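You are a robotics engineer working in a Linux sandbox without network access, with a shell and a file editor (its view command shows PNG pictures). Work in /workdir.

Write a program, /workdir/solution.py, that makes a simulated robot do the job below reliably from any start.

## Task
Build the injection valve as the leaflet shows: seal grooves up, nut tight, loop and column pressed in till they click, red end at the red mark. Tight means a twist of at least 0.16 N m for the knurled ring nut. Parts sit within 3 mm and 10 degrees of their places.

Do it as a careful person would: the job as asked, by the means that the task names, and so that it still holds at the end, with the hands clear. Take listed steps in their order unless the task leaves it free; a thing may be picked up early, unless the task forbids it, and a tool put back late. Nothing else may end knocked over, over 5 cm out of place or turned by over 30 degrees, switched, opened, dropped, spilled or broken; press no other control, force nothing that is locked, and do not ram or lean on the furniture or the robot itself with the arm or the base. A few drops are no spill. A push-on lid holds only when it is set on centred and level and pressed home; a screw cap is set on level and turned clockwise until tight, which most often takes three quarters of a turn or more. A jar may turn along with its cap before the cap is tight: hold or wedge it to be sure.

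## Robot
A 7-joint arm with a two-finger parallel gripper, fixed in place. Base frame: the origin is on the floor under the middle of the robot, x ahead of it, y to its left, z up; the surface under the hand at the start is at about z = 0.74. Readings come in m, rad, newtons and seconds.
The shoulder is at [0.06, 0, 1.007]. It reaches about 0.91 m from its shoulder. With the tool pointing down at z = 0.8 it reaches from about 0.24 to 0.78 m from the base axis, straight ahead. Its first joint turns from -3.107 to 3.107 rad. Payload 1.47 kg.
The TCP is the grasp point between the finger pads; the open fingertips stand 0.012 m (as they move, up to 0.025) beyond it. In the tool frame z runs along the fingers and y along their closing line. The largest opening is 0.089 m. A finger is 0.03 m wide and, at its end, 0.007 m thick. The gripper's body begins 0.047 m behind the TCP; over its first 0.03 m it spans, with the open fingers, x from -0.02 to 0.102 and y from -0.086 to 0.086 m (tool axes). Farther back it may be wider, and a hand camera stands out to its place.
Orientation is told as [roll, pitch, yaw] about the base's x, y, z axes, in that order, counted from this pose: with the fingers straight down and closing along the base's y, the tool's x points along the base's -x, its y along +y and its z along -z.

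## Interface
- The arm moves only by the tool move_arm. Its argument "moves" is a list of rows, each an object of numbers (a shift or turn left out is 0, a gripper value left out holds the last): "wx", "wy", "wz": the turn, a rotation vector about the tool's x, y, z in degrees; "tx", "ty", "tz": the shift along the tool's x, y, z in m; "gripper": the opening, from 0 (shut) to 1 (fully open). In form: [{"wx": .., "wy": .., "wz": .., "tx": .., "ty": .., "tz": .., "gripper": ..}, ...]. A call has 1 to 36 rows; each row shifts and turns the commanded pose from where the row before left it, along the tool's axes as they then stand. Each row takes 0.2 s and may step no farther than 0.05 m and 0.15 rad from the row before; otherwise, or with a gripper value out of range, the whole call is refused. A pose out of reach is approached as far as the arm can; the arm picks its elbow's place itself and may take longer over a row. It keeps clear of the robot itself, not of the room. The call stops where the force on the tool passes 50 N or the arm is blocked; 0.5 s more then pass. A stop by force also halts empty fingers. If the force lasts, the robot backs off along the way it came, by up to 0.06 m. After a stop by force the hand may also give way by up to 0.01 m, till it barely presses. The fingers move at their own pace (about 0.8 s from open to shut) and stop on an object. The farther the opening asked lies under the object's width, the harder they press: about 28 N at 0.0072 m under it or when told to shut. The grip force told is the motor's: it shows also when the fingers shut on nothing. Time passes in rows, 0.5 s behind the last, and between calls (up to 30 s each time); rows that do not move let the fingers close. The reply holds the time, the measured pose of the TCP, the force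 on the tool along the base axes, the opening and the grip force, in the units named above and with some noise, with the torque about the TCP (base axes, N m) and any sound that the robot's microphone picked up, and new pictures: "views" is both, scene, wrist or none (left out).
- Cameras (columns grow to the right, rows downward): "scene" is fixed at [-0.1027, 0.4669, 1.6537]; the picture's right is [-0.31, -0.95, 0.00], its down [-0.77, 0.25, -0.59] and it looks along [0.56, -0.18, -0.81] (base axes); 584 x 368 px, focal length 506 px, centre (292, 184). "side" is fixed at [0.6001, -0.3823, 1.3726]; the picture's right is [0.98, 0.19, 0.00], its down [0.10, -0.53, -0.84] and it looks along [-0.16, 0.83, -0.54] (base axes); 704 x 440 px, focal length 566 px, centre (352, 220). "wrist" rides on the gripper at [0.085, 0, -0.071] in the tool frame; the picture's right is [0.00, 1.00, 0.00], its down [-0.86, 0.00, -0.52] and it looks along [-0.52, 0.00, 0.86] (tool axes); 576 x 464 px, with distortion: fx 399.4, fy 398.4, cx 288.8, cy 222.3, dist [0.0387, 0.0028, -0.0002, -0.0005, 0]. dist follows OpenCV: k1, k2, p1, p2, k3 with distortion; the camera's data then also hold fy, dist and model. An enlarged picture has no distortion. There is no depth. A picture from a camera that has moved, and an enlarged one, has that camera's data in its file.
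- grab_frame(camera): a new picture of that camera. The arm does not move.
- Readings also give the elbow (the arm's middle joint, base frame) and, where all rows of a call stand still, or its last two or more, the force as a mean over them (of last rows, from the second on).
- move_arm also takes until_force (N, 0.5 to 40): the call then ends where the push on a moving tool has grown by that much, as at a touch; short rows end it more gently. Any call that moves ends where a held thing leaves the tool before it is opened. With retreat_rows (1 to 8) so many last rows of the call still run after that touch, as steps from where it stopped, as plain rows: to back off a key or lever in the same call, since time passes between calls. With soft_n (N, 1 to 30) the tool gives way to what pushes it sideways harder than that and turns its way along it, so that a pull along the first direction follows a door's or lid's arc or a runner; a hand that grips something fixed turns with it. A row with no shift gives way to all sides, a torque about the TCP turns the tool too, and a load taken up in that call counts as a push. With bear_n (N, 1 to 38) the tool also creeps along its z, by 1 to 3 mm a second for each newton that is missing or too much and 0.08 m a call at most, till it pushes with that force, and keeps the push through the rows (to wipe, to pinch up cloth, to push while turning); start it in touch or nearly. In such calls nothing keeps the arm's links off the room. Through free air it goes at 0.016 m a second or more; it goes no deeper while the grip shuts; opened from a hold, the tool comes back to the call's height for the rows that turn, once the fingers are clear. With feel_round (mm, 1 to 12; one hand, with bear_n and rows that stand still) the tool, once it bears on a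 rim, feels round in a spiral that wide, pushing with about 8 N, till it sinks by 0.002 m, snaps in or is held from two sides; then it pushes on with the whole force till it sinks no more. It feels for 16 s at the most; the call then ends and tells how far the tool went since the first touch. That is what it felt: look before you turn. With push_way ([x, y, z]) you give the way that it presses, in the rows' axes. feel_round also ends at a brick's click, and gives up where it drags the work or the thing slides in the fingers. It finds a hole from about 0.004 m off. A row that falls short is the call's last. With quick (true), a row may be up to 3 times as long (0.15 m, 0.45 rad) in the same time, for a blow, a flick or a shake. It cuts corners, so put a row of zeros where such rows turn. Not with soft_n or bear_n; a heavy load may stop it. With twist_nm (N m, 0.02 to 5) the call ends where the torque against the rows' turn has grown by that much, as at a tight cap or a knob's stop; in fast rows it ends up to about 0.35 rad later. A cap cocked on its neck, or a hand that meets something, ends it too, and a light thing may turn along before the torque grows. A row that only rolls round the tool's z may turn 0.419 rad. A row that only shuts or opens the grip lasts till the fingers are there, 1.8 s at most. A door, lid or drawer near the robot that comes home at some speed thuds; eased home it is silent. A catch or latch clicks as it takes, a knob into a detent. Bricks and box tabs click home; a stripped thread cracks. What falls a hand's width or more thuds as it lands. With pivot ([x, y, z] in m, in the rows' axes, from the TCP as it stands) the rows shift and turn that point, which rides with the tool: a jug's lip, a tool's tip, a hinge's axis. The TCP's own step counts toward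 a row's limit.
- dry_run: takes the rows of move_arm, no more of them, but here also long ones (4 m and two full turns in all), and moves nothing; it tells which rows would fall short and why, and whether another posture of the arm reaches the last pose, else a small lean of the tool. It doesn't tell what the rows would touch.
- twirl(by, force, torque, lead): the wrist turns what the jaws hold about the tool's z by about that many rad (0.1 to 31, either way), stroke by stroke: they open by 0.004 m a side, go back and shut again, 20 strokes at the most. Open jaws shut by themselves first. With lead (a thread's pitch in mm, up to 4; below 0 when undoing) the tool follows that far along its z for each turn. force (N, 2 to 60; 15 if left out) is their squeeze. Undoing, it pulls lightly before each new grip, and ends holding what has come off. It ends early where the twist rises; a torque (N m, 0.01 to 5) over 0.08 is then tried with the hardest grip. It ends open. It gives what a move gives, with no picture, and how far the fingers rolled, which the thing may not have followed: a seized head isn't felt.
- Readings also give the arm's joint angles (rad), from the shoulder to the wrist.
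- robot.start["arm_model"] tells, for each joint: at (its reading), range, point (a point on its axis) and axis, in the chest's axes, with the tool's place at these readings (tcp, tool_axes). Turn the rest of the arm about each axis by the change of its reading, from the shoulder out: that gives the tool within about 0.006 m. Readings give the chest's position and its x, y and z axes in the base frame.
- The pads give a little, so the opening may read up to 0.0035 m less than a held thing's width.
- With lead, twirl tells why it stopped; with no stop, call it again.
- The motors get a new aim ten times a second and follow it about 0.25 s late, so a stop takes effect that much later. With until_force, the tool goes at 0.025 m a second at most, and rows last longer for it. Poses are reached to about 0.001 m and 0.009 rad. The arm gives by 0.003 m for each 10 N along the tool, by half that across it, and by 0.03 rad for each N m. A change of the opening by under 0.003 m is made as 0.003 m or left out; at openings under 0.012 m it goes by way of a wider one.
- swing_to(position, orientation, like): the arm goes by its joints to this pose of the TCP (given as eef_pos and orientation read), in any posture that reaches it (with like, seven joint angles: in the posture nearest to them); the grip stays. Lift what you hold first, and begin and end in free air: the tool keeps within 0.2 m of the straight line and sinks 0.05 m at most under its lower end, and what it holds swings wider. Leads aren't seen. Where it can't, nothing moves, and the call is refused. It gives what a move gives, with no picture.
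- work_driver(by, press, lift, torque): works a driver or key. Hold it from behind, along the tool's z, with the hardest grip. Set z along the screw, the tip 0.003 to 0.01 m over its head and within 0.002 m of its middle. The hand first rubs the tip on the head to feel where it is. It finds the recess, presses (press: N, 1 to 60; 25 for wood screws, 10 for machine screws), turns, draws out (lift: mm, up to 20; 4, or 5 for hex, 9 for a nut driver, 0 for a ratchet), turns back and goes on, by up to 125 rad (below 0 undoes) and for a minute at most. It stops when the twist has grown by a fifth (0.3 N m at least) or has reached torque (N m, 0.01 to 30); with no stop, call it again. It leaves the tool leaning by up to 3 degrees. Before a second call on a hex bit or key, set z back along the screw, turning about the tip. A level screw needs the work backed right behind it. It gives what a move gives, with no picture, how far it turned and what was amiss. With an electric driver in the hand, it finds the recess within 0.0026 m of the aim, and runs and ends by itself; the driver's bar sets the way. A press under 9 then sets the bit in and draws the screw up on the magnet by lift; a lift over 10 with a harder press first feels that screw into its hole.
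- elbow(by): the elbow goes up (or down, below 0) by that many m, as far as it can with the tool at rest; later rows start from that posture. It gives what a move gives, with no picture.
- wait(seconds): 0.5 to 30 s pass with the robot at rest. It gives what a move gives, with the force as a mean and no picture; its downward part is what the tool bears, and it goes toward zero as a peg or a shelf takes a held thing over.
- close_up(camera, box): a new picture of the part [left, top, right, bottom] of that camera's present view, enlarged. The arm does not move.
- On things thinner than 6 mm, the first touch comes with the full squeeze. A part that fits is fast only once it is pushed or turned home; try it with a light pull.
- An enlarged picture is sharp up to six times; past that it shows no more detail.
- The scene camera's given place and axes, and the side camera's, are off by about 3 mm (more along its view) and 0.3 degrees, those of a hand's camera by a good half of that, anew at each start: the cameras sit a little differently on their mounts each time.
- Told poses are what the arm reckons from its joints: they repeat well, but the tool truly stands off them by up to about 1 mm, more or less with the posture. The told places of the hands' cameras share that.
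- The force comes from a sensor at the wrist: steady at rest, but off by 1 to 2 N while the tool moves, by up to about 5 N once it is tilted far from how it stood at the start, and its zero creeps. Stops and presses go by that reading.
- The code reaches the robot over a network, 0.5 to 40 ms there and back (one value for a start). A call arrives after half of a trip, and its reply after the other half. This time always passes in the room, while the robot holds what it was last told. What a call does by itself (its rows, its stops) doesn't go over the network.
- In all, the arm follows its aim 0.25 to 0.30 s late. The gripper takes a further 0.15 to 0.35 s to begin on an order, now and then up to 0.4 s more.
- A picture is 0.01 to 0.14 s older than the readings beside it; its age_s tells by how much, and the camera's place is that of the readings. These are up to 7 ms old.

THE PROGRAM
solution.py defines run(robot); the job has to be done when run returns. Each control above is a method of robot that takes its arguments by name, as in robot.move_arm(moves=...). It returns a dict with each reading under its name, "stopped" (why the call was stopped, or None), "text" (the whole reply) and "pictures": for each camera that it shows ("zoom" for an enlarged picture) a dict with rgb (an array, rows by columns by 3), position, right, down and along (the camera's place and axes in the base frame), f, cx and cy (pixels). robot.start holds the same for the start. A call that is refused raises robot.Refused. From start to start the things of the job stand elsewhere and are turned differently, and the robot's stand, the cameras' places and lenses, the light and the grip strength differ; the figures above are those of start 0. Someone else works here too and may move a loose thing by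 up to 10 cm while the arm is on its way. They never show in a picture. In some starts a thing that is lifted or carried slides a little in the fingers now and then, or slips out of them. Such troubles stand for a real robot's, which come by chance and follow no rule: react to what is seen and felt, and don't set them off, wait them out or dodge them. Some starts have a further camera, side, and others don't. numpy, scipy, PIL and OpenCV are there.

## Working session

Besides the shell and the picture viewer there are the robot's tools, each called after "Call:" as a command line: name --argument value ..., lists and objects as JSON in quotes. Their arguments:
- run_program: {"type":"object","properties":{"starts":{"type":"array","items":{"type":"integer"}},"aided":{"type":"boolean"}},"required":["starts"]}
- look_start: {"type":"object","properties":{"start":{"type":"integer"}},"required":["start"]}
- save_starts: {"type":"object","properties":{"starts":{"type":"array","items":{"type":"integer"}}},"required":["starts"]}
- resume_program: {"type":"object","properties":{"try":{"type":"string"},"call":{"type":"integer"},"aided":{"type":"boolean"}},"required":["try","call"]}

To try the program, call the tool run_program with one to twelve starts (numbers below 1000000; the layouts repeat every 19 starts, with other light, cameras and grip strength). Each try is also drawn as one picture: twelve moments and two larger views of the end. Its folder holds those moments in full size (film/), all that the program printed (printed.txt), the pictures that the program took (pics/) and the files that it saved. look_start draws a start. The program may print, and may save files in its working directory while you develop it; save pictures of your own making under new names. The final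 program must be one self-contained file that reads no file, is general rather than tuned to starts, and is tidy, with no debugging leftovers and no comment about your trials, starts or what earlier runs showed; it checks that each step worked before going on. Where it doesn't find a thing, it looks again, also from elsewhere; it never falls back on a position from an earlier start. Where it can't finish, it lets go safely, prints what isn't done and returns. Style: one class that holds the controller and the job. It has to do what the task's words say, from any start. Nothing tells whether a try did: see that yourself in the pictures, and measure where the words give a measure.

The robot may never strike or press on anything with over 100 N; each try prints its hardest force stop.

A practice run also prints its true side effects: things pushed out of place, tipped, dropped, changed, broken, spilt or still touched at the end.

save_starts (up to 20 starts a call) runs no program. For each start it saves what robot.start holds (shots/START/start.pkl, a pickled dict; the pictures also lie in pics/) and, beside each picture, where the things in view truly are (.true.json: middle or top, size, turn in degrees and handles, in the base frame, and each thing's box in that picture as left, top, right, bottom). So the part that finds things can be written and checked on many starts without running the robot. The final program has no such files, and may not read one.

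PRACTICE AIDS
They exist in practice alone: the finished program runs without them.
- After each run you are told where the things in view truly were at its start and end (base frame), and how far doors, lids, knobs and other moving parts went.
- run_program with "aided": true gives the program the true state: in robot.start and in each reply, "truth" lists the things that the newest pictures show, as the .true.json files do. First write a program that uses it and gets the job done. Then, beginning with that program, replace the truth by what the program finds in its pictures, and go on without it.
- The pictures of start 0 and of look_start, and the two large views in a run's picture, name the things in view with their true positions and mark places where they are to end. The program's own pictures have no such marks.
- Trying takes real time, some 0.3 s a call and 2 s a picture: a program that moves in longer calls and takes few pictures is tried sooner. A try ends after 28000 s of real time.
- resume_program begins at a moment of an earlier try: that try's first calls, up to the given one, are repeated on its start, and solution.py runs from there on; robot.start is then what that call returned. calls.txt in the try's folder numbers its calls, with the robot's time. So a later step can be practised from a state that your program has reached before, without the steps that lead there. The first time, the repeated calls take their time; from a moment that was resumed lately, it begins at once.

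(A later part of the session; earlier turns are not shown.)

View /workdir/m0.png

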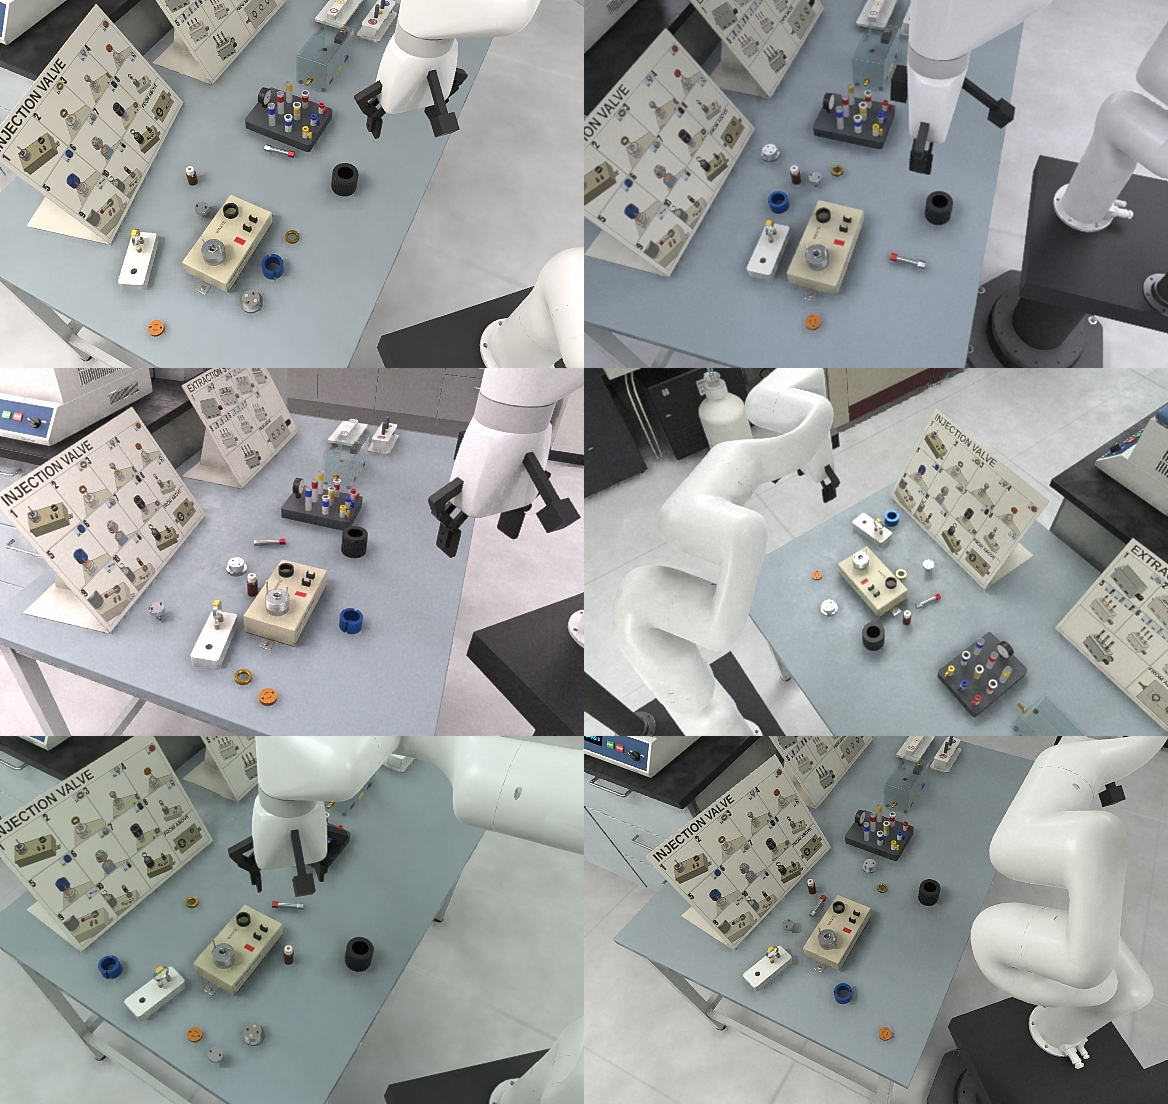

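View /workdir/m1.png

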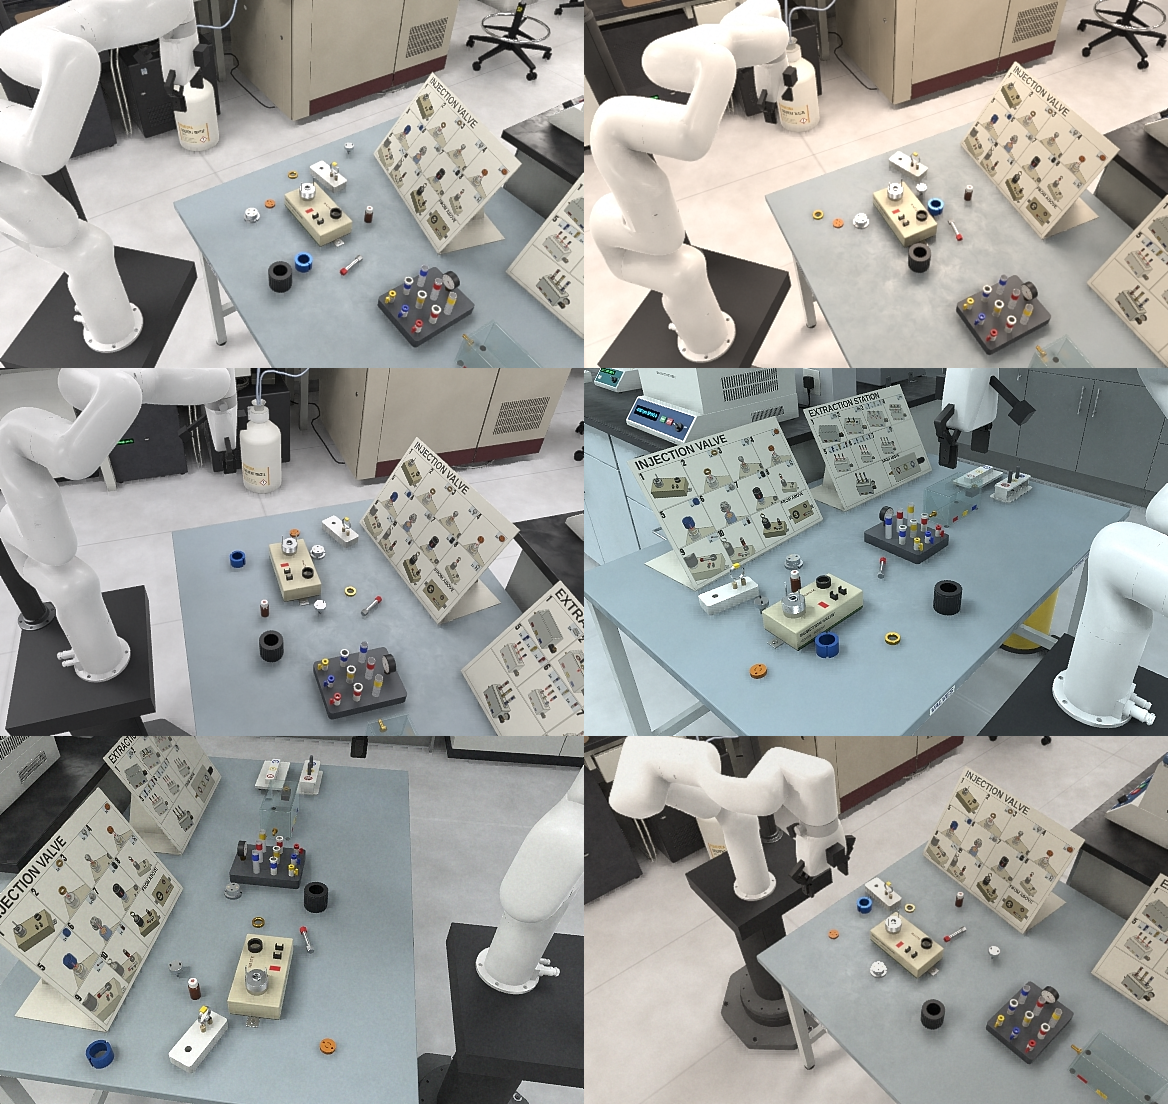

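View /workdir/m2.png

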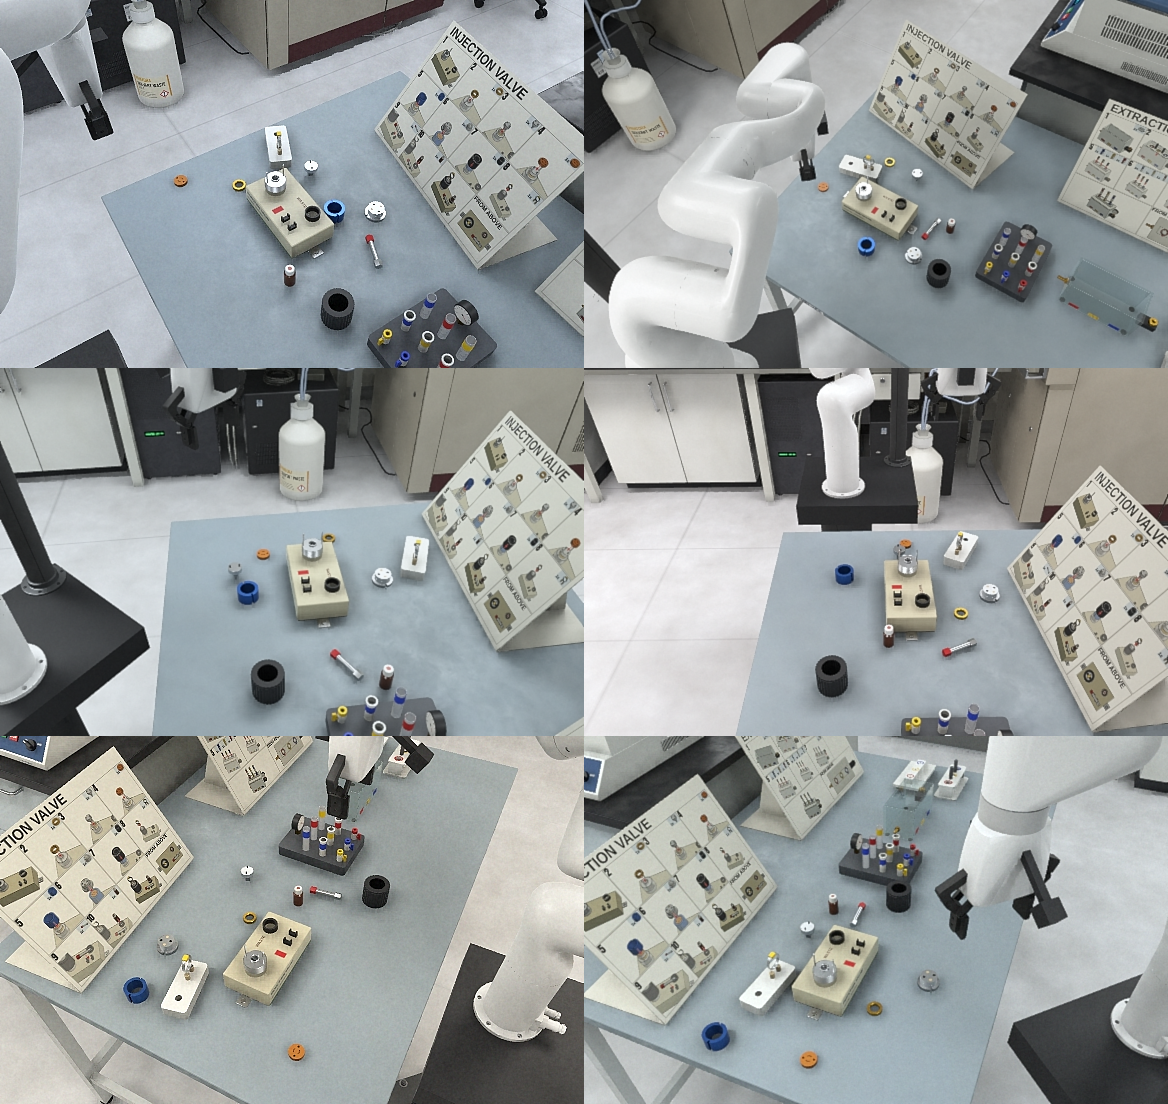

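```bash
mkdir -p /workdir/dev; cd /workdir; cat > dev/base.py <<'EOF'
import numpy as np, cv2, pickle, json
from scipy.spatial.transform import Rotation as Rot
R0=np.diag([-1.,1,-1])
def rmat(o): return Rot.from_euler('xyz',o).as_matrix()@R0
def down(yaw,pitch=0): return Rot.from_euler('z',yaw).as_matrix()@Rot.from_euler('y',pitch).as_matrix()@R0
class Arm:
    def __init__(s,robot):
        s.r=robot; s.last=robot.start
        s.p=np.array(s.last['eef_pos']); s.R=rmat(s.last['orientation']); s.n=0
    def rows(s,p,R,step=0.045,turn=0.14):
        p=np.array(p,float)
        rv=Rot.from_matrix(s.R.T@R).as_rotvec()
        n=max(1,int(np.ceil(max(np.linalg.norm(p-s.p)/step,np.linalg.norm(rv)/turn))))
        out=[];Rc=s.R
        for i in range(n):
            t=Rc.T@(p-s.p)/n; w=np.degrees(rv/n)
            out.append(dict(tx=t[0],ty=t[1],tz=t[2],wx=w[0],wy=w[1],wz=w[2]))
            Rc=Rc@Rot.from_rotvec(rv/n).as_matrix()
        return [{k:float(v) for k,v in r.items()} for r in out]
    def go(s,p,R=None,g=None,step=0.045,**kw):
        R=s.R if R is None else R
        rows=s.rows(p,R,step)
        if g is not None: rows[0]['gripper']=g
        for i in range(0,len(rows),36):
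            s.last=s.r.move_arm(moves=rows[i:i+36],**kw)
        s.p=np.array(p,float); s.R=R
        print('go',np.round(p,4),s.last['eef_pos'],s.last['orientation'],s.last['stopped'],s.last['ft_force'],s.last['width'])
        return s.last
    def save(s,name,rep):
        for c,p in rep['pictures'].items():
            cv2.imwrite(f'{name}_{c}.png',p['rgb'][:,:,::-1])
        pickle.dump(rep,open(f'{name}.pkl','wb'))
EOF
cat dev/base.py > solution.py; cat >> solution.py <<'EOF'
def run(robot):
    a=Arm(robot)
    print(robot.start.keys())
    print(robot.start.get('truth'))
    yaw=np.radians(45)
    a.go([0.50,0.47,1.05],down(yaw,np.radians(-25)))
    r=robot.grab_frame(camera='wrist'); a.save('leaf',r); print(r['text'])
    for i,(x,y) in enumerate([(0,0),(192,0),(384,0),(0,150),(192,150),(384,150)]):
        r=robot.close_up(camera='wrist',box=[x,y,x+192,y+155]); a.save(f'leaf{i}',r)
    print(r['text'], {k:v for k,v in r['pictures']['zoom'].items() if k!='rgb'},r['pictures']['zoom']['rgb'].shape)
    a.go([0.35,0.2,1.08],down(0.3))
    for i,b in enumerate([[410,60,540,190],[510,80,660,200],[410,150,540,250],[490,170,640,290]]):
        r=robot.close_up(camera='side',box=b); a.save(f'side{i}',r)
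EOF
```

```text
(no output)
```

Call:
run_program --starts '[0]' --aided true

```text
start 0: the program ran to its end; ended at 5 s after 13 calls; force stops 0; side effects: none; picture: runs/002_start0/film.png
truly, at the start (base frame, m): thrust bearing middle [0.411, 0.308, 0.744], turned 45.0 degrees; rotor shaft middle [0.521, 0.471, 0.759], turned -120.0 degrees; rotor seal middle [0.303, 0.606, 0.744], turned 69.0 degrees; stator ring middle [0.353, 0.367, 0.753], turned 87.0 degrees; stator middle [0.299, 0.425, 0.751], turned -48.0 degrees; waste vial middle [0.616, 0.475, 0.764], turned -150.0 degrees; knurled ring nut middle [0.501, 0.158, 0.765], turned -86.0 degrees; sample loop middle [0.472, 0.606, 0.788], turned -22.0 degrees; trap column middle [0.638, 0.266, 0.747], turned 54.0 degrees; yellow stopcock middle [0.644, 0.197, 0.775], turned -45.0 degrees; blue stopcock middle [0.675, 0.166, 0.775], turned -45.0 degrees; blue sorbent cartridge middle [0.678, 0.231, 0.777], turned -45.0 degrees
truly, at the end (base frame, m): thrust bearing middle [0.411, 0.308, 0.744], turned 45.0 degrees; rotor shaft middle [0.521, 0.471, 0.759], turned -120.0 degrees; rotor seal middle [0.303, 0.606, 0.744], turned 69.0 degrees; stator ring middle [0.353, 0.367, 0.753], turned 87.0 degrees; stator middle [0.299, 0.425, 0.751], turned -48.0 degrees; waste vial middle [0.616, 0.475, 0.764], turned -150.0 degrees; knurled ring nut middle [0.501, 0.158, 0.765], turned -86.0 degrees; sample loop middle [0.472, 0.606, 0.788], turned -22.0 degrees; trap column middle [0.638, 0.266, 0.747], turned 54.0 degrees; yellow stopcock middle [0.644, 0.197, 0.775], turned -45.0 degrees; blue sorbent cartridge middle [0.678, 0.231, 0.777], turned -45.0 degrees; blue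 stopcock middle [0.675, 0.166, 0.775], turned -45.0 degrees
dict_keys(['stopped', 'text', 't', 'eef_pos', 'orientation', 'ft_force', 'torque', 'width', 'finger_force', 'joint angles', 'elbow', 'chest position', 'chest axes', 'truth', 'pictures', 'arm_model'])
[{'name': 'thrust bearing', 'centre': [0.411, 0.308, 0.744], 'size': [0.029, 0.029, 0.008], 'yaw': 45.0, 'tilt': 0, 'foot_top_z': [0.74, 0.748]}, {'name': 'rotor shaft', 'centre': [0.521, 0.471, 0.759], 'size': [0.029, 0.029, 0.038], 'yaw': -120.0, 'tilt': 0, 'foot_top_z': [0.74, 0.778]}, {'name': 'rotor seal', 'centre': [0.303, 0.606, 0.744], 'size': [0.029, 0.029, 0.008], 'yaw': 69.0, 'tilt': 0, 'foot_top_z': [0.74, 0.748]}, {'name': 'stator ring', 'centre': [0.353, 0.367, 0.753], 'size': [0.043, 0.042, 0.026], 'yaw': 87.0, 'tilt': 0, 'foot_top_z': [0.74, 0.766]}, {'name': 'stator', 'centre': [0.299, 0.425, 0.751], 'size': [0.043, 0.042, 0.022], 'yaw': -48.0, 'tilt': 0, 'foot_top_z': [0.74, 0.762]}, {'name': 'waste vial', 'centre': [0.616, 0.475, 0.764], 'size': [0.022, 0.022, 0.048], 'yaw': -150.0, 'tilt': 0, 'foot_top_z': [0.74, 0.788]}, {'name': 'knurled ring nut', 'centre': [0.501, 0.158, 0.765], 'size': [0.056, 0.056, 0.05], 'yaw': -86.0, 'tilt': 0, 'foot_top_z': [0.74, 0.79]}, {'name': 'sample loop', 'centre': [0.472, 0.606, 0.788], 'size': [0.034, 0.01, 0.062], 'yaw': -22.0, 'tilt': 0, 'foot_top_z': [0.757, 0.819]}, {'name': 'trap column', 'centre': [0.638, 0.266, 0.747], 'size': [0.072, 0.016, 0.014], 'yaw': 54.0, 'tilt': 0, 'foot_top_z': [0.74, 0.754]}, {'name': 'yellow stopcock', 'centre': [0.644, 0.197, 0.775], 'size': [0.014, 0.023, 0.035], 'yaw': -45.0, 'tilt': 0, 'foot_top_z': [0.758, 0.793]}, {'name': 'blue stopcock', 'centre': [0.675, 0.166, 0.775], 'size': [0.014, 0.023, 0.035], 'yaw': -45.0, 'tilt':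 0, 'foot_top_z': [0.758, 0.793]}, {'name': 'blue sorbent cartridge', 'centre': [0.678, 0.231, 0.777], 'size': [0.015, 0.015, 0.066], 'yaw': -45.0, 'tilt': 0, 'foot_top_z': [0.744, 0.81]}]
go [0.5  0.47 1.05] [0.5003, 0.4703, 1.0509] [-0.002, -0.435, 0.785] None [0.2, 0.0, 0.3] 0.0889
taken
2.98 times; it has an f, cx and cy of its own {'position': array([0.4249, 0.3951, 1.0785]), 'right': array([-0.7064,  0.7078, -0.0011]), 'down': array([0.396 , 0.3966, 0.8282]), 'along': array([ 0.5866,  0.5846, -0.5605]), 'f': 1188.6, 'cx': -272.7, 'cy': 214.8, 'age_s': 0.045} (461, 576, 3)
go [0.35 0.2  1.08] [0.3492, 0.1998, 1.08] [0.005, -0.008, 0.298] None [0.2, -0.4, -0.1] 0.0889
```

```bash
cd /workdir; ls runs/002_start0 runs/002_start0/*/; cat runs/002_start0/calls.txt
```

```text
runs/002_start0:
calls.txt
film
film.png
leaf.pkl
leaf0.pkl
leaf0_zoom.png
leaf1.pkl
leaf1_zoom.png
leaf2.pkl
leaf2_zoom.png
leaf3.pkl
leaf3_zoom.png
leaf4.pkl
leaf4_zoom.png
leaf5.pkl
leaf5_zoom.png
leaf_wrist.png
pics
printed.txt
side0.pkl
side0_zoom.png
side1.pkl
side1_zoom.png
side2.pkl
side2_zoom.png
side3.pkl
side3_zoom.png
solution.py

runs/002_start0/film/:
00_0s.png
01_0s.png
02_0s.png
03_5s.png
04_5s.png
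05_5s.png
06_5s.png
07_5s.png
08_5s.png
09_5s.png
10_5s.png
11_5s.png

runs/002_start0/pics/:
000_scene.json
000_scene.png
000_side.json
000_side.png
000_wrist.json
000_wrist.png
002_wrist.json
002_wrist.png
003_zoom.json
003_zoom.png
004_zoom.json
004_zoom.png
005_zoom.json
005_zoom.png
006_zoom.json
006_zoom.png
007_zoom.json
007_zoom.png
008_zoom.json
008_zoom.png
010_zoom.json
010_zoom.png
011_zoom.json
011_zoom.png
012_zoom.json
012_zoom.png
013_zoom.json
013_zoom.png
1 2.5 s move_arm
2 2.5 s grab_frame
3 2.6 s close_up
4 2.6 s close_up
5 2.7 s close_up
6 2.7 s close_up
7 2.8 s close_up
8 2.8 s close_up
9 4.8 s move_arm
10 4.8 s close_up
11 4.9 s close_up
12 5.0 s close_up
13 5.0 s close_up
```

View /workdir/runs/002_start0/film.png

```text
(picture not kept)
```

```bash
cd /workdir; python3 -c "
import cv2,numpy as np
d='runs/002_start0/'
g=[cv2.imread(d+f'leaf{i}_zoom.png') for i in range(6)]
m=np.vstack([np.hstack(g[:3]),np.hstack(g[3:])])
cv2.imwrite('m.png',m[::-1,::-1])
"
```

```text
(no output)
```

View /workdir/m.png

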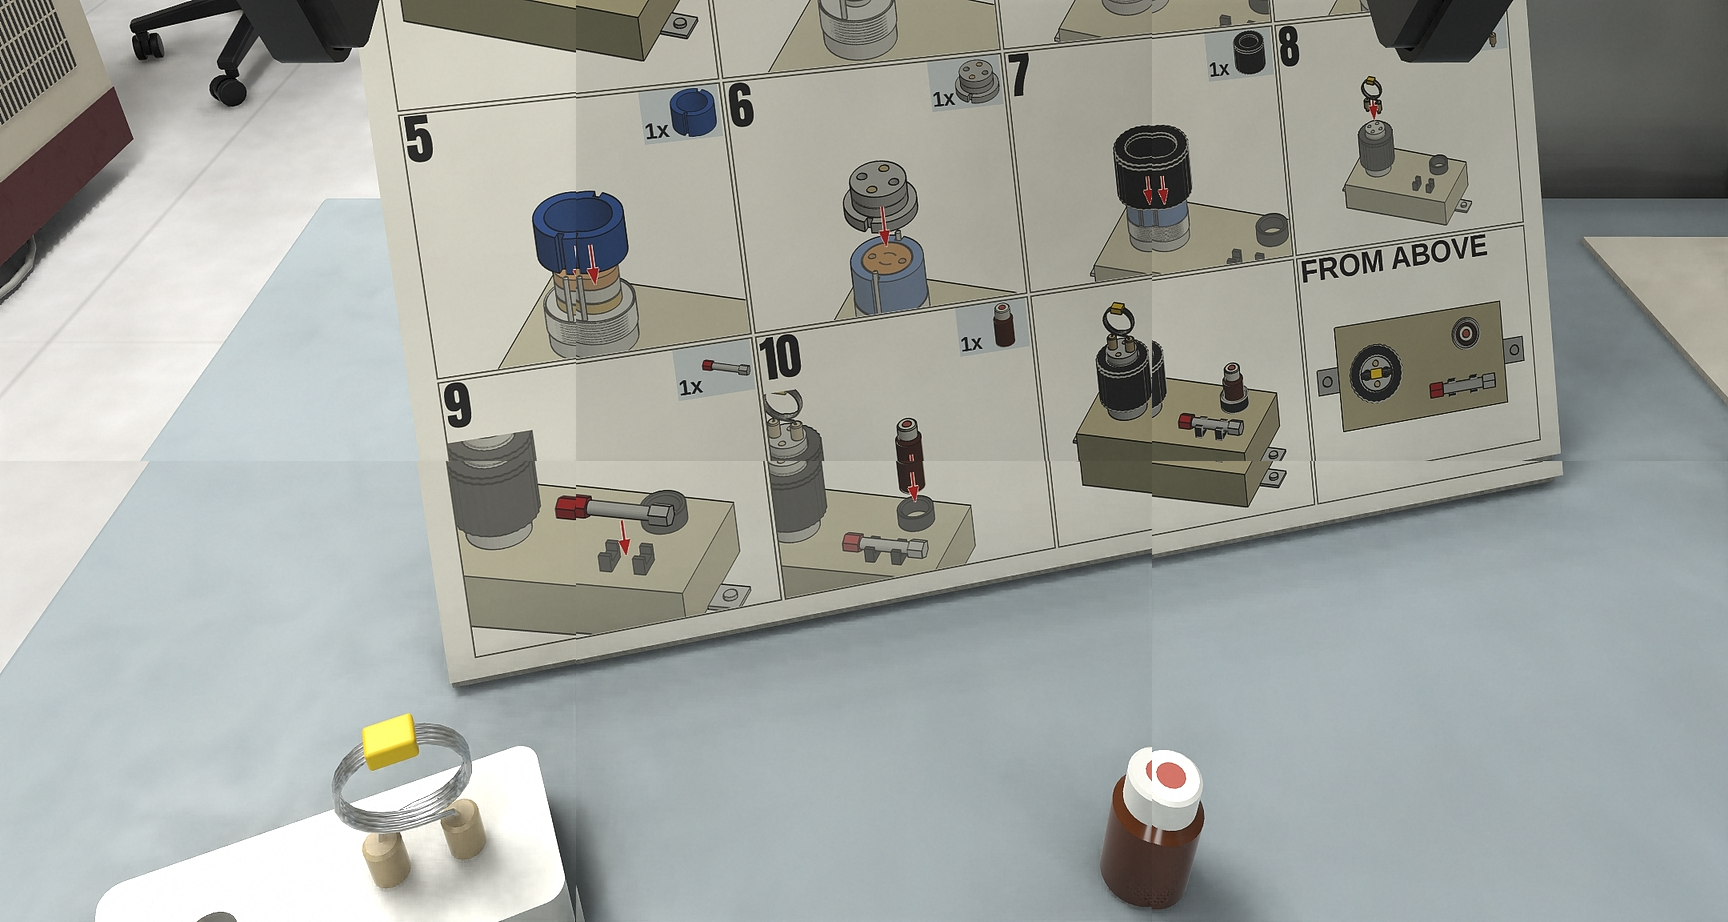

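```bash
cd /workdir; cat >> dev/base.py <<'EOF'
CAM=np.array([0.085,0,-0.071]); 
def proj(pic,P):
    d=np.array(P)-pic['position']; z=d@pic['along']
    x=d@pic['right']/z; y=d@pic['down']/z
    if 'dist' in pic:
        r2=x*x+y*y; k=1+pic['dist'][0]*r2+pic['dist'][1]*r2*r2; x*=k; y*=k
    return np.array([pic['cx']+pic['f']*x,pic['cy']+pic.get('fy',pic['f'])*y]),z
def zoom(a,pic,P,size,name):
    uv,z=proj(pic,P); h=size/2/z*pic['f']; 
    box=[uv[0]-h*576/464,uv[1]-h,uv[0]+h*576/464,uv[1]+h]
    r=a.r.close_up(camera='wrist',box=[int(round(b)) for b in box]); a.save(name,r); return r
EOF
cat dev/base.py > solution.py; cat >> solution.py <<'EOF'
def run(robot):
    a=Arm(robot)
    T={t['name']:t for t in robot.start['truth']}
    yaw=np.radians(45)
    a.go([0.50,0.47,1.13],down(yaw,np.radians(-25)))
    r=robot.grab_frame(camera='wrist'); a.save('leaf',r); print(r['text'])
    for i,(x,y) in enumerate([(60,110),(180,110),(300,110),(60,205),(180,205),(300,205)]):
        r=robot.close_up(camera='wrist',box=[x+20,y+20,x+140,y+115]); a.save(f'leaf{i}',r)
    T['body']=dict(centre=[0.39,0.478,0.79]); T['clips']=dict(centre=[0.455,0.385,0.78])
    for n in ['thrust bearing','rotor shaft','rotor seal','stator ring','stator','waste vial','knurled ring nut','sample loop','trap column','body','clips']:
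        P=np.array(T[n]['centre']); yaw=np.arctan2(P[1],P[0])
        a.go([P[0],P[1],0.87],down(yaw))
        r=robot.grab_frame(camera='wrist'); a.save(n.replace(' ','_')+'_a',r)
        zoom(a,r['pictures']['wrist'],P,0.08,n.replace(' ','_')+'_a')
        R=down(yaw); p=P-R@CAM+R@[0.02,0,0]; p[2]=0.86
        a.go(p,R)
        r=robot.grab_frame(camera='wrist'); a.save(n.replace(' ','_')+'_b',r)
        zoom(a,r['pictures']['wrist'],P,0.06,n.replace(' ','_')+'_b')
EOF
```

```text
(no output)
```

Call:
run_program --starts '[0]' --aided true

```text
start 0: the program crashed; ended at 7 s after 14 calls; force stops 0; side effects: none; picture: runs/003_start0/film.png
truly, at the start (base frame, m): thrust bearing middle [0.411, 0.308, 0.744], turned 45.0 degrees; rotor shaft middle [0.521, 0.471, 0.759], turned -120.0 degrees; rotor seal middle [0.303, 0.606, 0.744], turned 69.0 degrees; stator ring middle [0.353, 0.367, 0.753], turned 87.0 degrees; stator middle [0.299, 0.425, 0.751], turned -48.0 degrees; waste vial middle [0.616, 0.475, 0.764], turned -150.0 degrees; knurled ring nut middle [0.501, 0.158, 0.765], turned -86.0 degrees; sample loop middle [0.472, 0.606, 0.788], turned -22.0 degrees; trap column middle [0.638, 0.266, 0.747], turned 54.0 degrees; yellow stopcock middle [0.644, 0.197, 0.775], turned -45.0 degrees; blue stopcock middle [0.675, 0.166, 0.775], turned -45.0 degrees; blue sorbent cartridge middle [0.678, 0.231, 0.777], turned -45.0 degrees
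truly, at the end (base frame, m): thrust bearing middle [0.411, 0.308, 0.744], turned 45.0 degrees; rotor shaft middle [0.521, 0.471, 0.759], turned -120.0 degrees; rotor seal middle [0.303, 0.606, 0.744], turned 69.0 degrees; stator ring middle [0.353, 0.367, 0.753], turned 87.0 degrees; stator middle [0.299, 0.425, 0.751], turned -48.0 degrees; waste vial middle [0.616, 0.475, 0.764], turned -150.0 degrees; knurled ring nut middle [0.501, 0.158, 0.765], turned -86.0 degrees; sample loop middle [0.472, 0.606, 0.788], turned -22.0 degrees; trap column middle [0.638, 0.266, 0.747], turned 54.0 degrees; yellow stopcock middle [0.644, 0.197, 0.775], turned -45.0 degrees; blue sorbent cartridge middle [0.678, 0.231, 0.777], turned -45.0 degrees; blue fraction tube middle [0.709, 0.262, 0.789], turned -45.0 degrees; valve parts stand middle [0.448, 0.616, 0.752], turned -22.0 degrees; blue stopcock middle [0.675, 0.166, 0.775], turned -45.0 degrees; yellow sorbent cartridge middle [0.709, 0.2, 0.777], turned -45.0 degrees; red fraction tube middle [0.74, 0.231, 0.789], turned -45.0 degrees
go [0.5  0.47 1.13] [0.5003, 0.4701, 1.1316] [-0.003, -0.438, 0.784] None [0.5, -0.5, 0.1] 0.0889
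taken
go [0.411 0.308 0.87 ] [0.4112, 0.3081, 0.8696] [0.002, -0.005, 0.646] None [0.3, -0.6, -0.3] 0.0889
go [0.463 0.347 0.86 ] [0.4633, 0.3471, 0.86] [0.002, -0.001, 0.646] None [0.3, -0.3, 0.4] 0.0889
Traceback (most recent call last):
  File "solution.py", line 61, in run
    zoom(a,r['pictures']['wrist'],P,0.06,n.replace(' ','_')+'_b')
    ~~~~^^^^^^^^^^^^^^^^^^^^^^^^^^^^^^^^^^^^^^^^^^^^^^^^^^^^^^^^^
  File "solution.py", line 43, in zoom
    r=a.r.close_up(camera='wrist',box=[int(round(b)) for b in box]); a.save(name,r); return r
Refused: -36 is not a number from 0 to 464
```

```bash
cd /workdir; python3 - <<'EOF'
s=open('solution.py').read()
s=s.replace("R=down(yaw); p=P-R@CAM+R@[0.02,0,0]; p[2]=0.86","R=down(yaw,np.radians(15)); p=P+[0,0,0.19]-R@CAM")
open('solution.py','w').write(s)
EOF
python3 -c "
import cv2,numpy as np
d='runs/003_start0/'
g=[cv2.imread(d+f'leaf{i}_zoom.png') for i in range(6)]
print([x.shape for x in g])
m=np.vstack([np.hstack(g[:3]),np.hstack(g[3:])])
cv2.imwrite('m.png',m[::-1,::-1])
"
```

```text
[(461, 576, 3), (461, 576, 3), (461, 576, 3), (461, 576, 3), (461, 576, 3), (461, 576, 3)]
```

View /workdir/m.png

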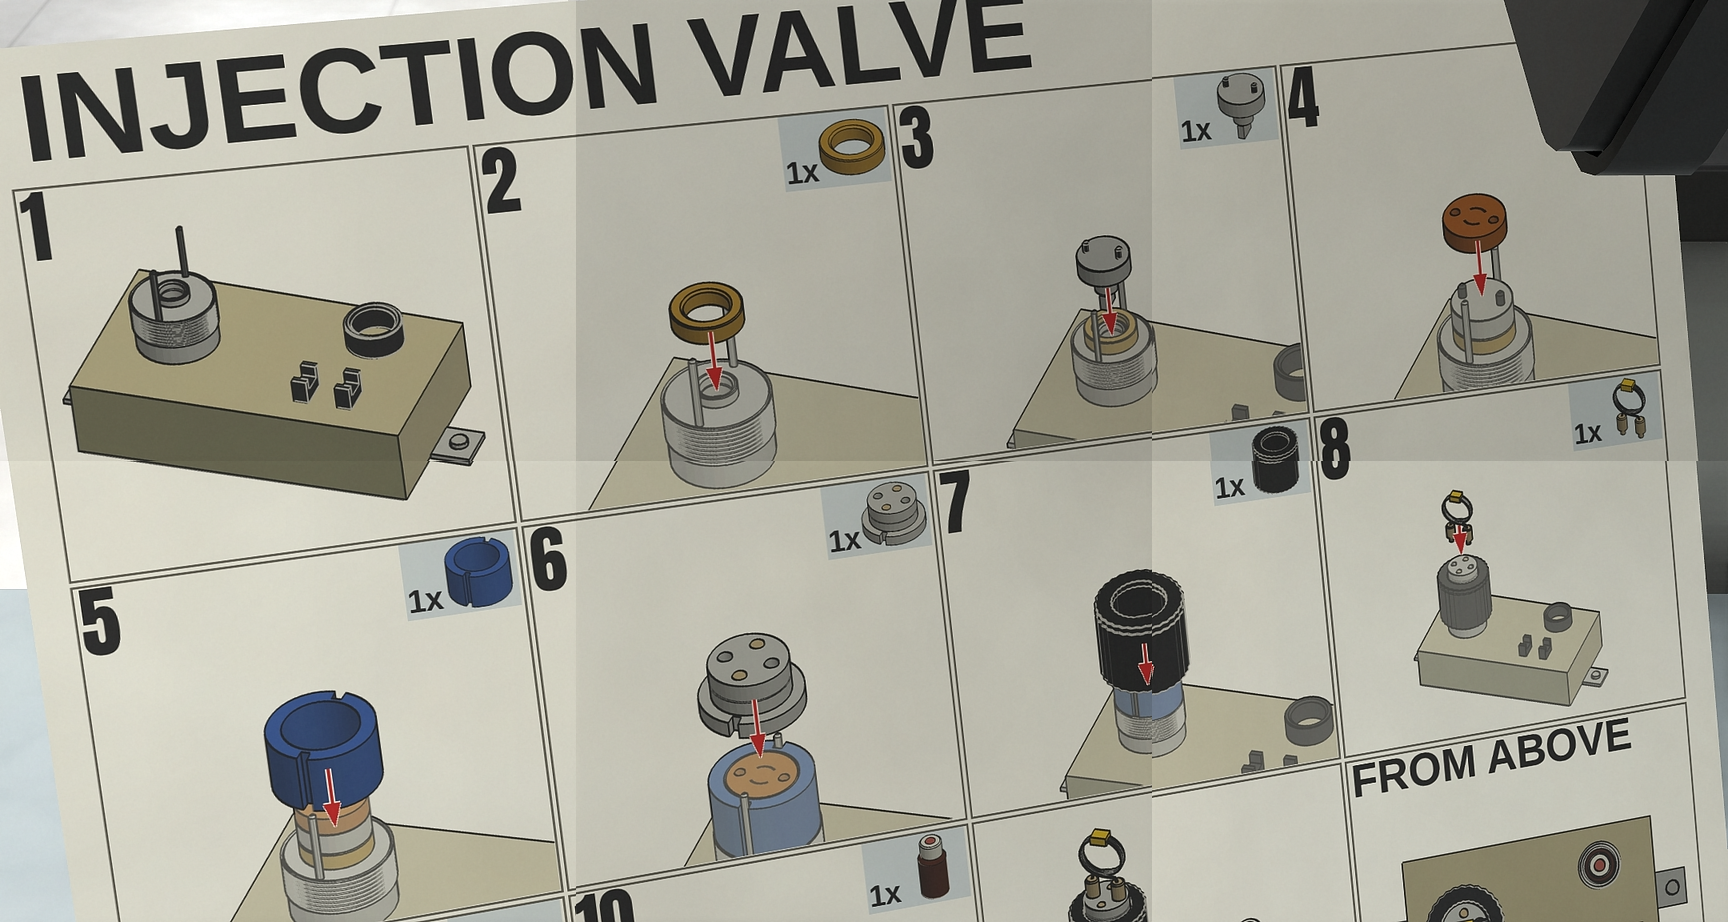

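Call:
run_program --starts '[0]' --aided true

```text
start 0: the program crashed; ended at 23 s after 41 calls; force stops 1, the hardest at 50 N; side effects: none; picture: runs/004_start0/film.png
truly, at the start (base frame, m): thrust bearing middle [0.411, 0.308, 0.744], turned 45.0 degrees; rotor shaft middle [0.521, 0.471, 0.759], turned -120.0 degrees; rotor seal middle [0.303, 0.606, 0.744], turned 69.0 degrees; stator ring middle [0.353, 0.367, 0.753], turned 87.0 degrees; stator middle [0.299, 0.425, 0.751], turned -48.0 degrees; waste vial middle [0.616, 0.475, 0.764], turned -150.0 degrees; knurled ring nut middle [0.501, 0.158, 0.765], turned -86.0 degrees; sample loop middle [0.472, 0.606, 0.788], turned -22.0 degrees; trap column middle [0.638, 0.266, 0.747], turned 54.0 degrees; yellow stopcock middle [0.644, 0.197, 0.775], turned -45.0 degrees; blue stopcock middle [0.675, 0.166, 0.775], turned -45.0 degrees; blue sorbent cartridge middle [0.678, 0.231, 0.777], turned -45.0 degrees
truly, at the end (base frame, m): thrust bearing middle [0.411, 0.308, 0.744], turned 45.0 degrees; rotor shaft middle [0.521, 0.471, 0.759], turned -120.0 degrees; rotor seal middle [0.303, 0.606, 0.744], turned 69.0 degrees; stator ring middle [0.353, 0.367, 0.753], turned 87.0 degrees; stator middle [0.299, 0.425, 0.751], turned -48.0 degrees; waste vial middle [0.616, 0.475, 0.764], turned -150.0 degrees; knurled ring nut middle [0.501, 0.158, 0.765], turned -86.0 degrees; sample loop middle [0.472, 0.606, 0.788], turned -22.0 degrees; trap column middle [0.638, 0.266, 0.747], turned 54.0 degrees; valve parts stand middle [0.448, 0.616, 0.752], turned -22.0 degrees; valve leaflet middle [0.738, 0.642, 0.873], turned -31.0 degrees; blue sorbent cartridge middle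 [0.678, 0.231, 0.777], turned -45.0 degrees; blue fraction tube middle [0.709, 0.262, 0.789], turned -45.0 degrees; yellow stopcock middle [0.644, 0.197, 0.775], turned -45.0 degrees; yellow sorbent cartridge middle [0.709, 0.2, 0.777], turned -45.0 degrees; red fraction tube middle [0.74, 0.231, 0.789], turned -45.0 degrees
go [0.5  0.47 1.13] [0.5002, 0.4701, 1.1301] [-0.002, -0.436, 0.789] None [0.2, -0.2, -0.1] 0.0889
taken
go [0.411 0.308 0.87 ] [0.4118, 0.3081, 0.8706] [0.0, -0.004, 0.65] None [0.0, -0.6, -0.1] 0.0889
go [0.462  0.3462 0.8434] [0.4626, 0.3464, 0.8439] [0.0, 0.262, 0.644] None [0.7, 0.1, 0.4] 0.0889
go [0.521 0.471 0.87 ] [0.5215, 0.4713, 0.8698] [0.0, -0.004, 0.737] None [0.7, -0.3, 0.2] 0.0889
go [0.5683 0.5137 0.8584] [0.5407, 0.4898, 0.8657] [0.003, 0.108, 0.738] None [0.0, -0.2, -0.6] 0.0889
go [0.303 0.606 0.87 ] [0.2759, 0.5814, 0.8569] [-0.056, -0.146, 1.108] None [1.0, -0.6, 0.1] 0.0889
go [0.3315 0.663  0.8434] [0.3061, 0.64, 0.8397] [-0.056, 0.117, 1.101] None [-0.2, -0.8, -0.8] 0.0889
go [0.353 0.367 0.87 ] [0.326, 0.3442, 0.8364] [-0.007, -0.153, 0.806] None [0.1, -0.6, 0.0] 0.0889
go [0.3972 0.4129 0.8524] [0.3719, 0.3906, 0.8291] [-0.009, 0.108, 0.807] None [0.2, -0.2, -0.1] 0.0889
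go [0.299 0.425 0.87 ] [0.2723, 0.4005, 0.8369] [-0.038, -0.154, 0.958] None [0.6, -0.4, 0.0] 0.0889
go [0.3357 0.4771 0.8504] [0.3109, 0.455, 0.8278] [-0.033, 0.115, 0.956] None [0.0, 0.0, 0.3] 0.0889
go [0.616 0.475 0.87 ] [0.4474, 0.4638, 0.8478] [0.024, -0.005, 0.845] stopped in row 6: the force on the tool passed its limit at 50 N (the readings are from after the stop); the commanded pose is now the measured one [-2.5, 0.7, 1.2] 0.0889
Traceback (most recent call last):
  File "solution.py", line 57, in run
    zoom(a,r['pictures']['wrist'],P,0.08,n.replace(' ','_')+'_a')
    ~~~~^^^^^^^^^^^^^^^^^^^^^^^^^^^^^^^^^^^^^^^^^^^^^^^^^^^^^^^^^
  File "solution.py", line 43, in zoom
    r=a.r.close_up(camera='wrist',box=[int(round(b)) for b in box]); a.save(name,r); return r
Refused: -3 is not a number from 0 to 576
```

```bash
cd /workdir; python3 - <<'EOF'
s=open('dev/base.py').read()
s=s.replace("""        print('go',""","""        if s.last['stopped'] or np.linalg.norm(np.array(s.last['eef_pos'])-s.p)>0.004:
            print(s.last['text']); s.p=np.array(s.last['eef_pos']); s.R=rmat(s.last['orientation'])
        print('go',""")
s=s.replace("box=[int(round(b)) for b in box]","box=[int(round(min(max(b,0),m))) for b,m in zip(box,[576,464,576,464])]")
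open('dev/base.py','w').write(s)
EOF
cat dev/base.py > solution.py; cat >> solution.py <<'EOF'
def run(robot):
    a=Arm(robot)
    T={t['name']:t for t in robot.start['truth']}
    T['body']=dict(centre=[0.39,0.478,0.80]); T['clips']=dict(centre=[0.455,0.385,0.78])
    for n in ['thrust bearing','rotor shaft','rotor seal','stator ring','stator','waste vial','knurled ring nut','sample loop','trap column','body','clips']:
        P=np.array(T[n]['centre']); yaw=np.arctan2(P[1],P[0])
        a.go([P[0],P[1],0.88],down(yaw))
        r=robot.grab_frame(camera='wrist'); a.save(n.replace(' ','_')+'_a',r)
        zoom(a,r['pictures']['wrist'],P,0.08,n.replace(' ','_')+'_a')
        R=down(yaw+np.pi/2,np.radians(15)); p=P+[0,0,0.21]-R@CAM
        a.go(p,R)
        r=robot.grab_frame(camera='wrist'); a.save(n.replace(' ','_')+'_b',r)
        zoom(a,r['pictures']['wrist'],P,0.06,n.replace(' ','_')+'_b')
EOF
```

```text
(no output)
```

Call:
run_program --starts '[0]' --aided true

```text
start 0: the program ran to its end; ended at 50 s after 66 calls; force stops 0; side effects: none; picture: runs/005_start0/film.png
truly, at the start (base frame, m): thrust bearing middle [0.411, 0.308, 0.744], turned 45.0 degrees; rotor shaft middle [0.521, 0.471, 0.759], turned -120.0 degrees; rotor seal middle [0.303, 0.606, 0.744], turned 69.0 degrees; stator ring middle [0.353, 0.367, 0.753], turned 87.0 degrees; stator middle [0.299, 0.425, 0.751], turned -48.0 degrees; waste vial middle [0.616, 0.475, 0.764], turned -150.0 degrees; knurled ring nut middle [0.501, 0.158, 0.765], turned -86.0 degrees; sample loop middle [0.472, 0.606, 0.788], turned -22.0 degrees; trap column middle [0.638, 0.266, 0.747], turned 54.0 degrees; yellow stopcock middle [0.644, 0.197, 0.775], turned -45.0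 degrees; blue stopcock middle [0.675, 0.166, 0.775], turned -45.0 degrees; blue sorbent cartridge middle [0.678, 0.231, 0.777], turned -45.0 degrees
truly, at the end (base frame, m): thrust bearing middle [0.411, 0.308, 0.744], turned 45.0 degrees; rotor shaft middle [0.521, 0.471, 0.759], turned -120.0 degrees; rotor seal middle [0.303, 0.606, 0.744], turned 69.0 degrees; stator ring middle [0.353, 0.367, 0.753], turned 87.0 degrees; stator middle [0.299, 0.425, 0.751], turned -48.0 degrees; waste vial middle [0.616, 0.475, 0.764], turned -150.0 degrees; knurled ring nut middle [0.501, 0.158, 0.765], turned -86.0 degrees; sample loop middle [0.472, 0.606, 0.788], turned -22.0 degrees; trap column middle [0.638, 0.266, 0.747], turned 54.0 degrees; valve parts stand middle [0.448, 0.616, 0.752], turned -22.0 degrees; yellow stopcock middle [0.644, 0.197, 0.775], turned -45.0 degrees; blue sorbent cartridge middle [0.678, 0.231, 0.777], turned -45.0 degrees; blue fraction tube middle [0.709, 0.262, 0.789], turned -45.0 degrees; blue stopcock middle [0.675, 0.166, 0.775], turned -45.0 degrees; yellow sorbent cartridge middle [0.709, 0.2, 0.777], turned -45.0 degrees; red fraction tube middle [0.74, 0.231, 0.789], turned -45.0 degrees
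 of: [6.109, 0.0]
chest position: [-0.0, -0.0001, 1.0068]
chest axes: [[1.0, 0.0, 0.0], [0.0, 1.0, 0.0], [0.0, 0.0, 1.0]]
go [0.4217 0.6452 0.9074] [0.471, 0.5783, 0.8829] [-0.002, 0.009, 0.967] None [0.4, -0.5, -0.1] 0.0889
go [0.638 0.266 0.88 ] [0.6373, 0.2661, 0.8811] [-0.004, -0.003, 0.398] None [-0.2, -0.2, 0.0] 0.0889
t: 40.5
eef_pos: [0.6283, 0.2849, 0.8763]
orientation: [-0.054, 0.093, 0.939]
ft_force: [0.2, -0.1, 0.2]
torque: [0.01, 0.04, 0.0]
width: 0.0889
finger_force: 0.1
joint angles: [-0.183, 1.422, 1.717, 1.196, -1.531, 1.857, -3.061]
elbow: [0.353, -0.001, 1.058]
out of reach, approached as far as the arm can: row 5 (row 5: joint 7 at its end (1 is at the shoulder); short by 0.005 m and 0.105 rad)
joints allow a turn about the tool's z of: [6.109, 0.0]
chest position: [-0.0, -0.0001, 1.0068]
chest axes: [[1.0, 0.0, 0.0], [0.0, 1.0, 0.0], [0.0, 0.0, 1.0]]
go [0.6135 0.3248 0.8664] [0.6283, 0.2849, 0.8763] [-0.054, 0.093, 0.939] None [0.2, -0.1, 0.2] 0.0889
go [0.39  0.478 0.88 ] [0.391, 0.4784, 0.8792] [-0.002, -0.003, 0.885] None [0.5, -0.4, 0.1] 0.0889
t: 45.5
eef_pos: [0.3686, 0.4966, 0.8979]
orientation: [-0.058, 0.117, 1.606]
ft_force: [0.2, -0.1, -0.6]
torque: [0.0, 0.01, 0.0]
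width: 0.0889
finger_force: 0.1
joint angles: [0.218, 1.424, 1.798, 1.456, -1.496, 1.932, -3.06]
elbow: [0.3301, 0.1122, 1.061]
out of reach, approached as far as the arm can: row 6 (row 6: joint 7 at its end (1 is at the shoulder); short by 0.003 m and 0.052 rad)
joints allow a turn about the tool's z of: [6.109, 0.0]
chest position: [-0.0, -0.0001, 1.0068]
chest axes: [[1.0, 0.0, 0.0], [0.0, 1.0, 0.0], [0.0, 0.0, 1.0]]
go [0.3406 0.5183 0.9194] [0.3686, 0.4966, 0.8979] [-0.058, 0.117, 1.606] None [0.2, -0.1, -0.6] 0.0889
go [0.455 0.385 0.88 ] [0.4537, 0.3858, 0.8799] [0.003, 0.0, 0.707] None [0.5, -0.2, 0.1] 0.0889
t: 50.4
eef_pos: [0.4333, 0.41, 0.8899]
orientation: [-0.051, 0.128, 1.487]
ft_force: [0.2, -0.5, 0.1]
torque: [0.07, 0.03, 0.0]
width: 0.0889
finger_force: 0.0
joint angles: [-0.052, 1.463, 1.824, 1.611, -1.491, 1.95, -3.058]
elbow: [0.3522, 0.0358, 1.052]
out of reach, approached as far as the arm can: row 7 (row 7: joint 7 at its end (1 is at the shoulder); short by 0.005 m and 0.122 rad)
joints allow a turn about the tool's z of: [6.109, 0.0]
chest position: [-0.0, -0.0001, 1.0068]
chest axes: [[1.0, 0.0, 0.0], [0.0, 1.0, 0.0], [0.0, 0.0, 1.0]]
go [0.4138 0.4336 0.8994] [0.4333, 0.41, 0.8899] [-0.051, 0.128, 1.487] None [0.2, -0.5, 0.1] 0.0889
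```

```bash
cd /workdir; cat > dev/mosaic.py <<'EOF'
import cv2,numpy as np,sys
def mosaic(files,out,cols=3,w=576,h=464,flip=False):
    g=[]
    for f in files:
        im=cv2.imread(f) if isinstance(f,str) else f
        if im is None: continue
        if flip: im=im[::-1,::-1]
        s=min(w/im.shape[1],h/im.shape[0]); im=cv2.resize(im,None,fx=s,fy=s,interpolation=cv2.INTER_AREA)
        c=np.zeros((h,w,3),np.uint8); c[:im.shape[0],:im.shape[1]]=im[:h,:w]
        if isinstance(f,str): cv2.putText(c,f.split('/')[-1][:-4],(3,14),0,0.45,(0,255,255),1)
        g.append(c)
    while len(g)%cols: g.append(g[0]*0)
    cv2.imwrite(out,np.vstack([np.hstack(g[i:i+cols]) for i in range(0,len(g),cols)]))
if __name__=='__main__':
    mosaic(sys.argv[4:],sys.argv[1],int(sys.argv[2]),int(sys.argv[3]),int(int(sys.argv[3])*464/576))
EOF
python3 -c "
import sys; sys.path.insert(0,'dev')
from mosaic import *
d='runs/005_start0/'
N=['thrust_bearing','rotor_shaft','rotor_seal','stator_ring','stator','waste_vial','knurled_ring_nut','sample_loop','trap_column','body','clips']
F=[d+n+'_'+k+'_zoom.png' for n in N for k in 'ab']
mosaic(F[:12],'m0.png',4,460,370,True); mosaic(F[12:]+[d+'body_a_wrist.png',d+'clips_a_wrist.png'],'m1.png',4,460,370,True)
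"
```

```text
(no output)
```

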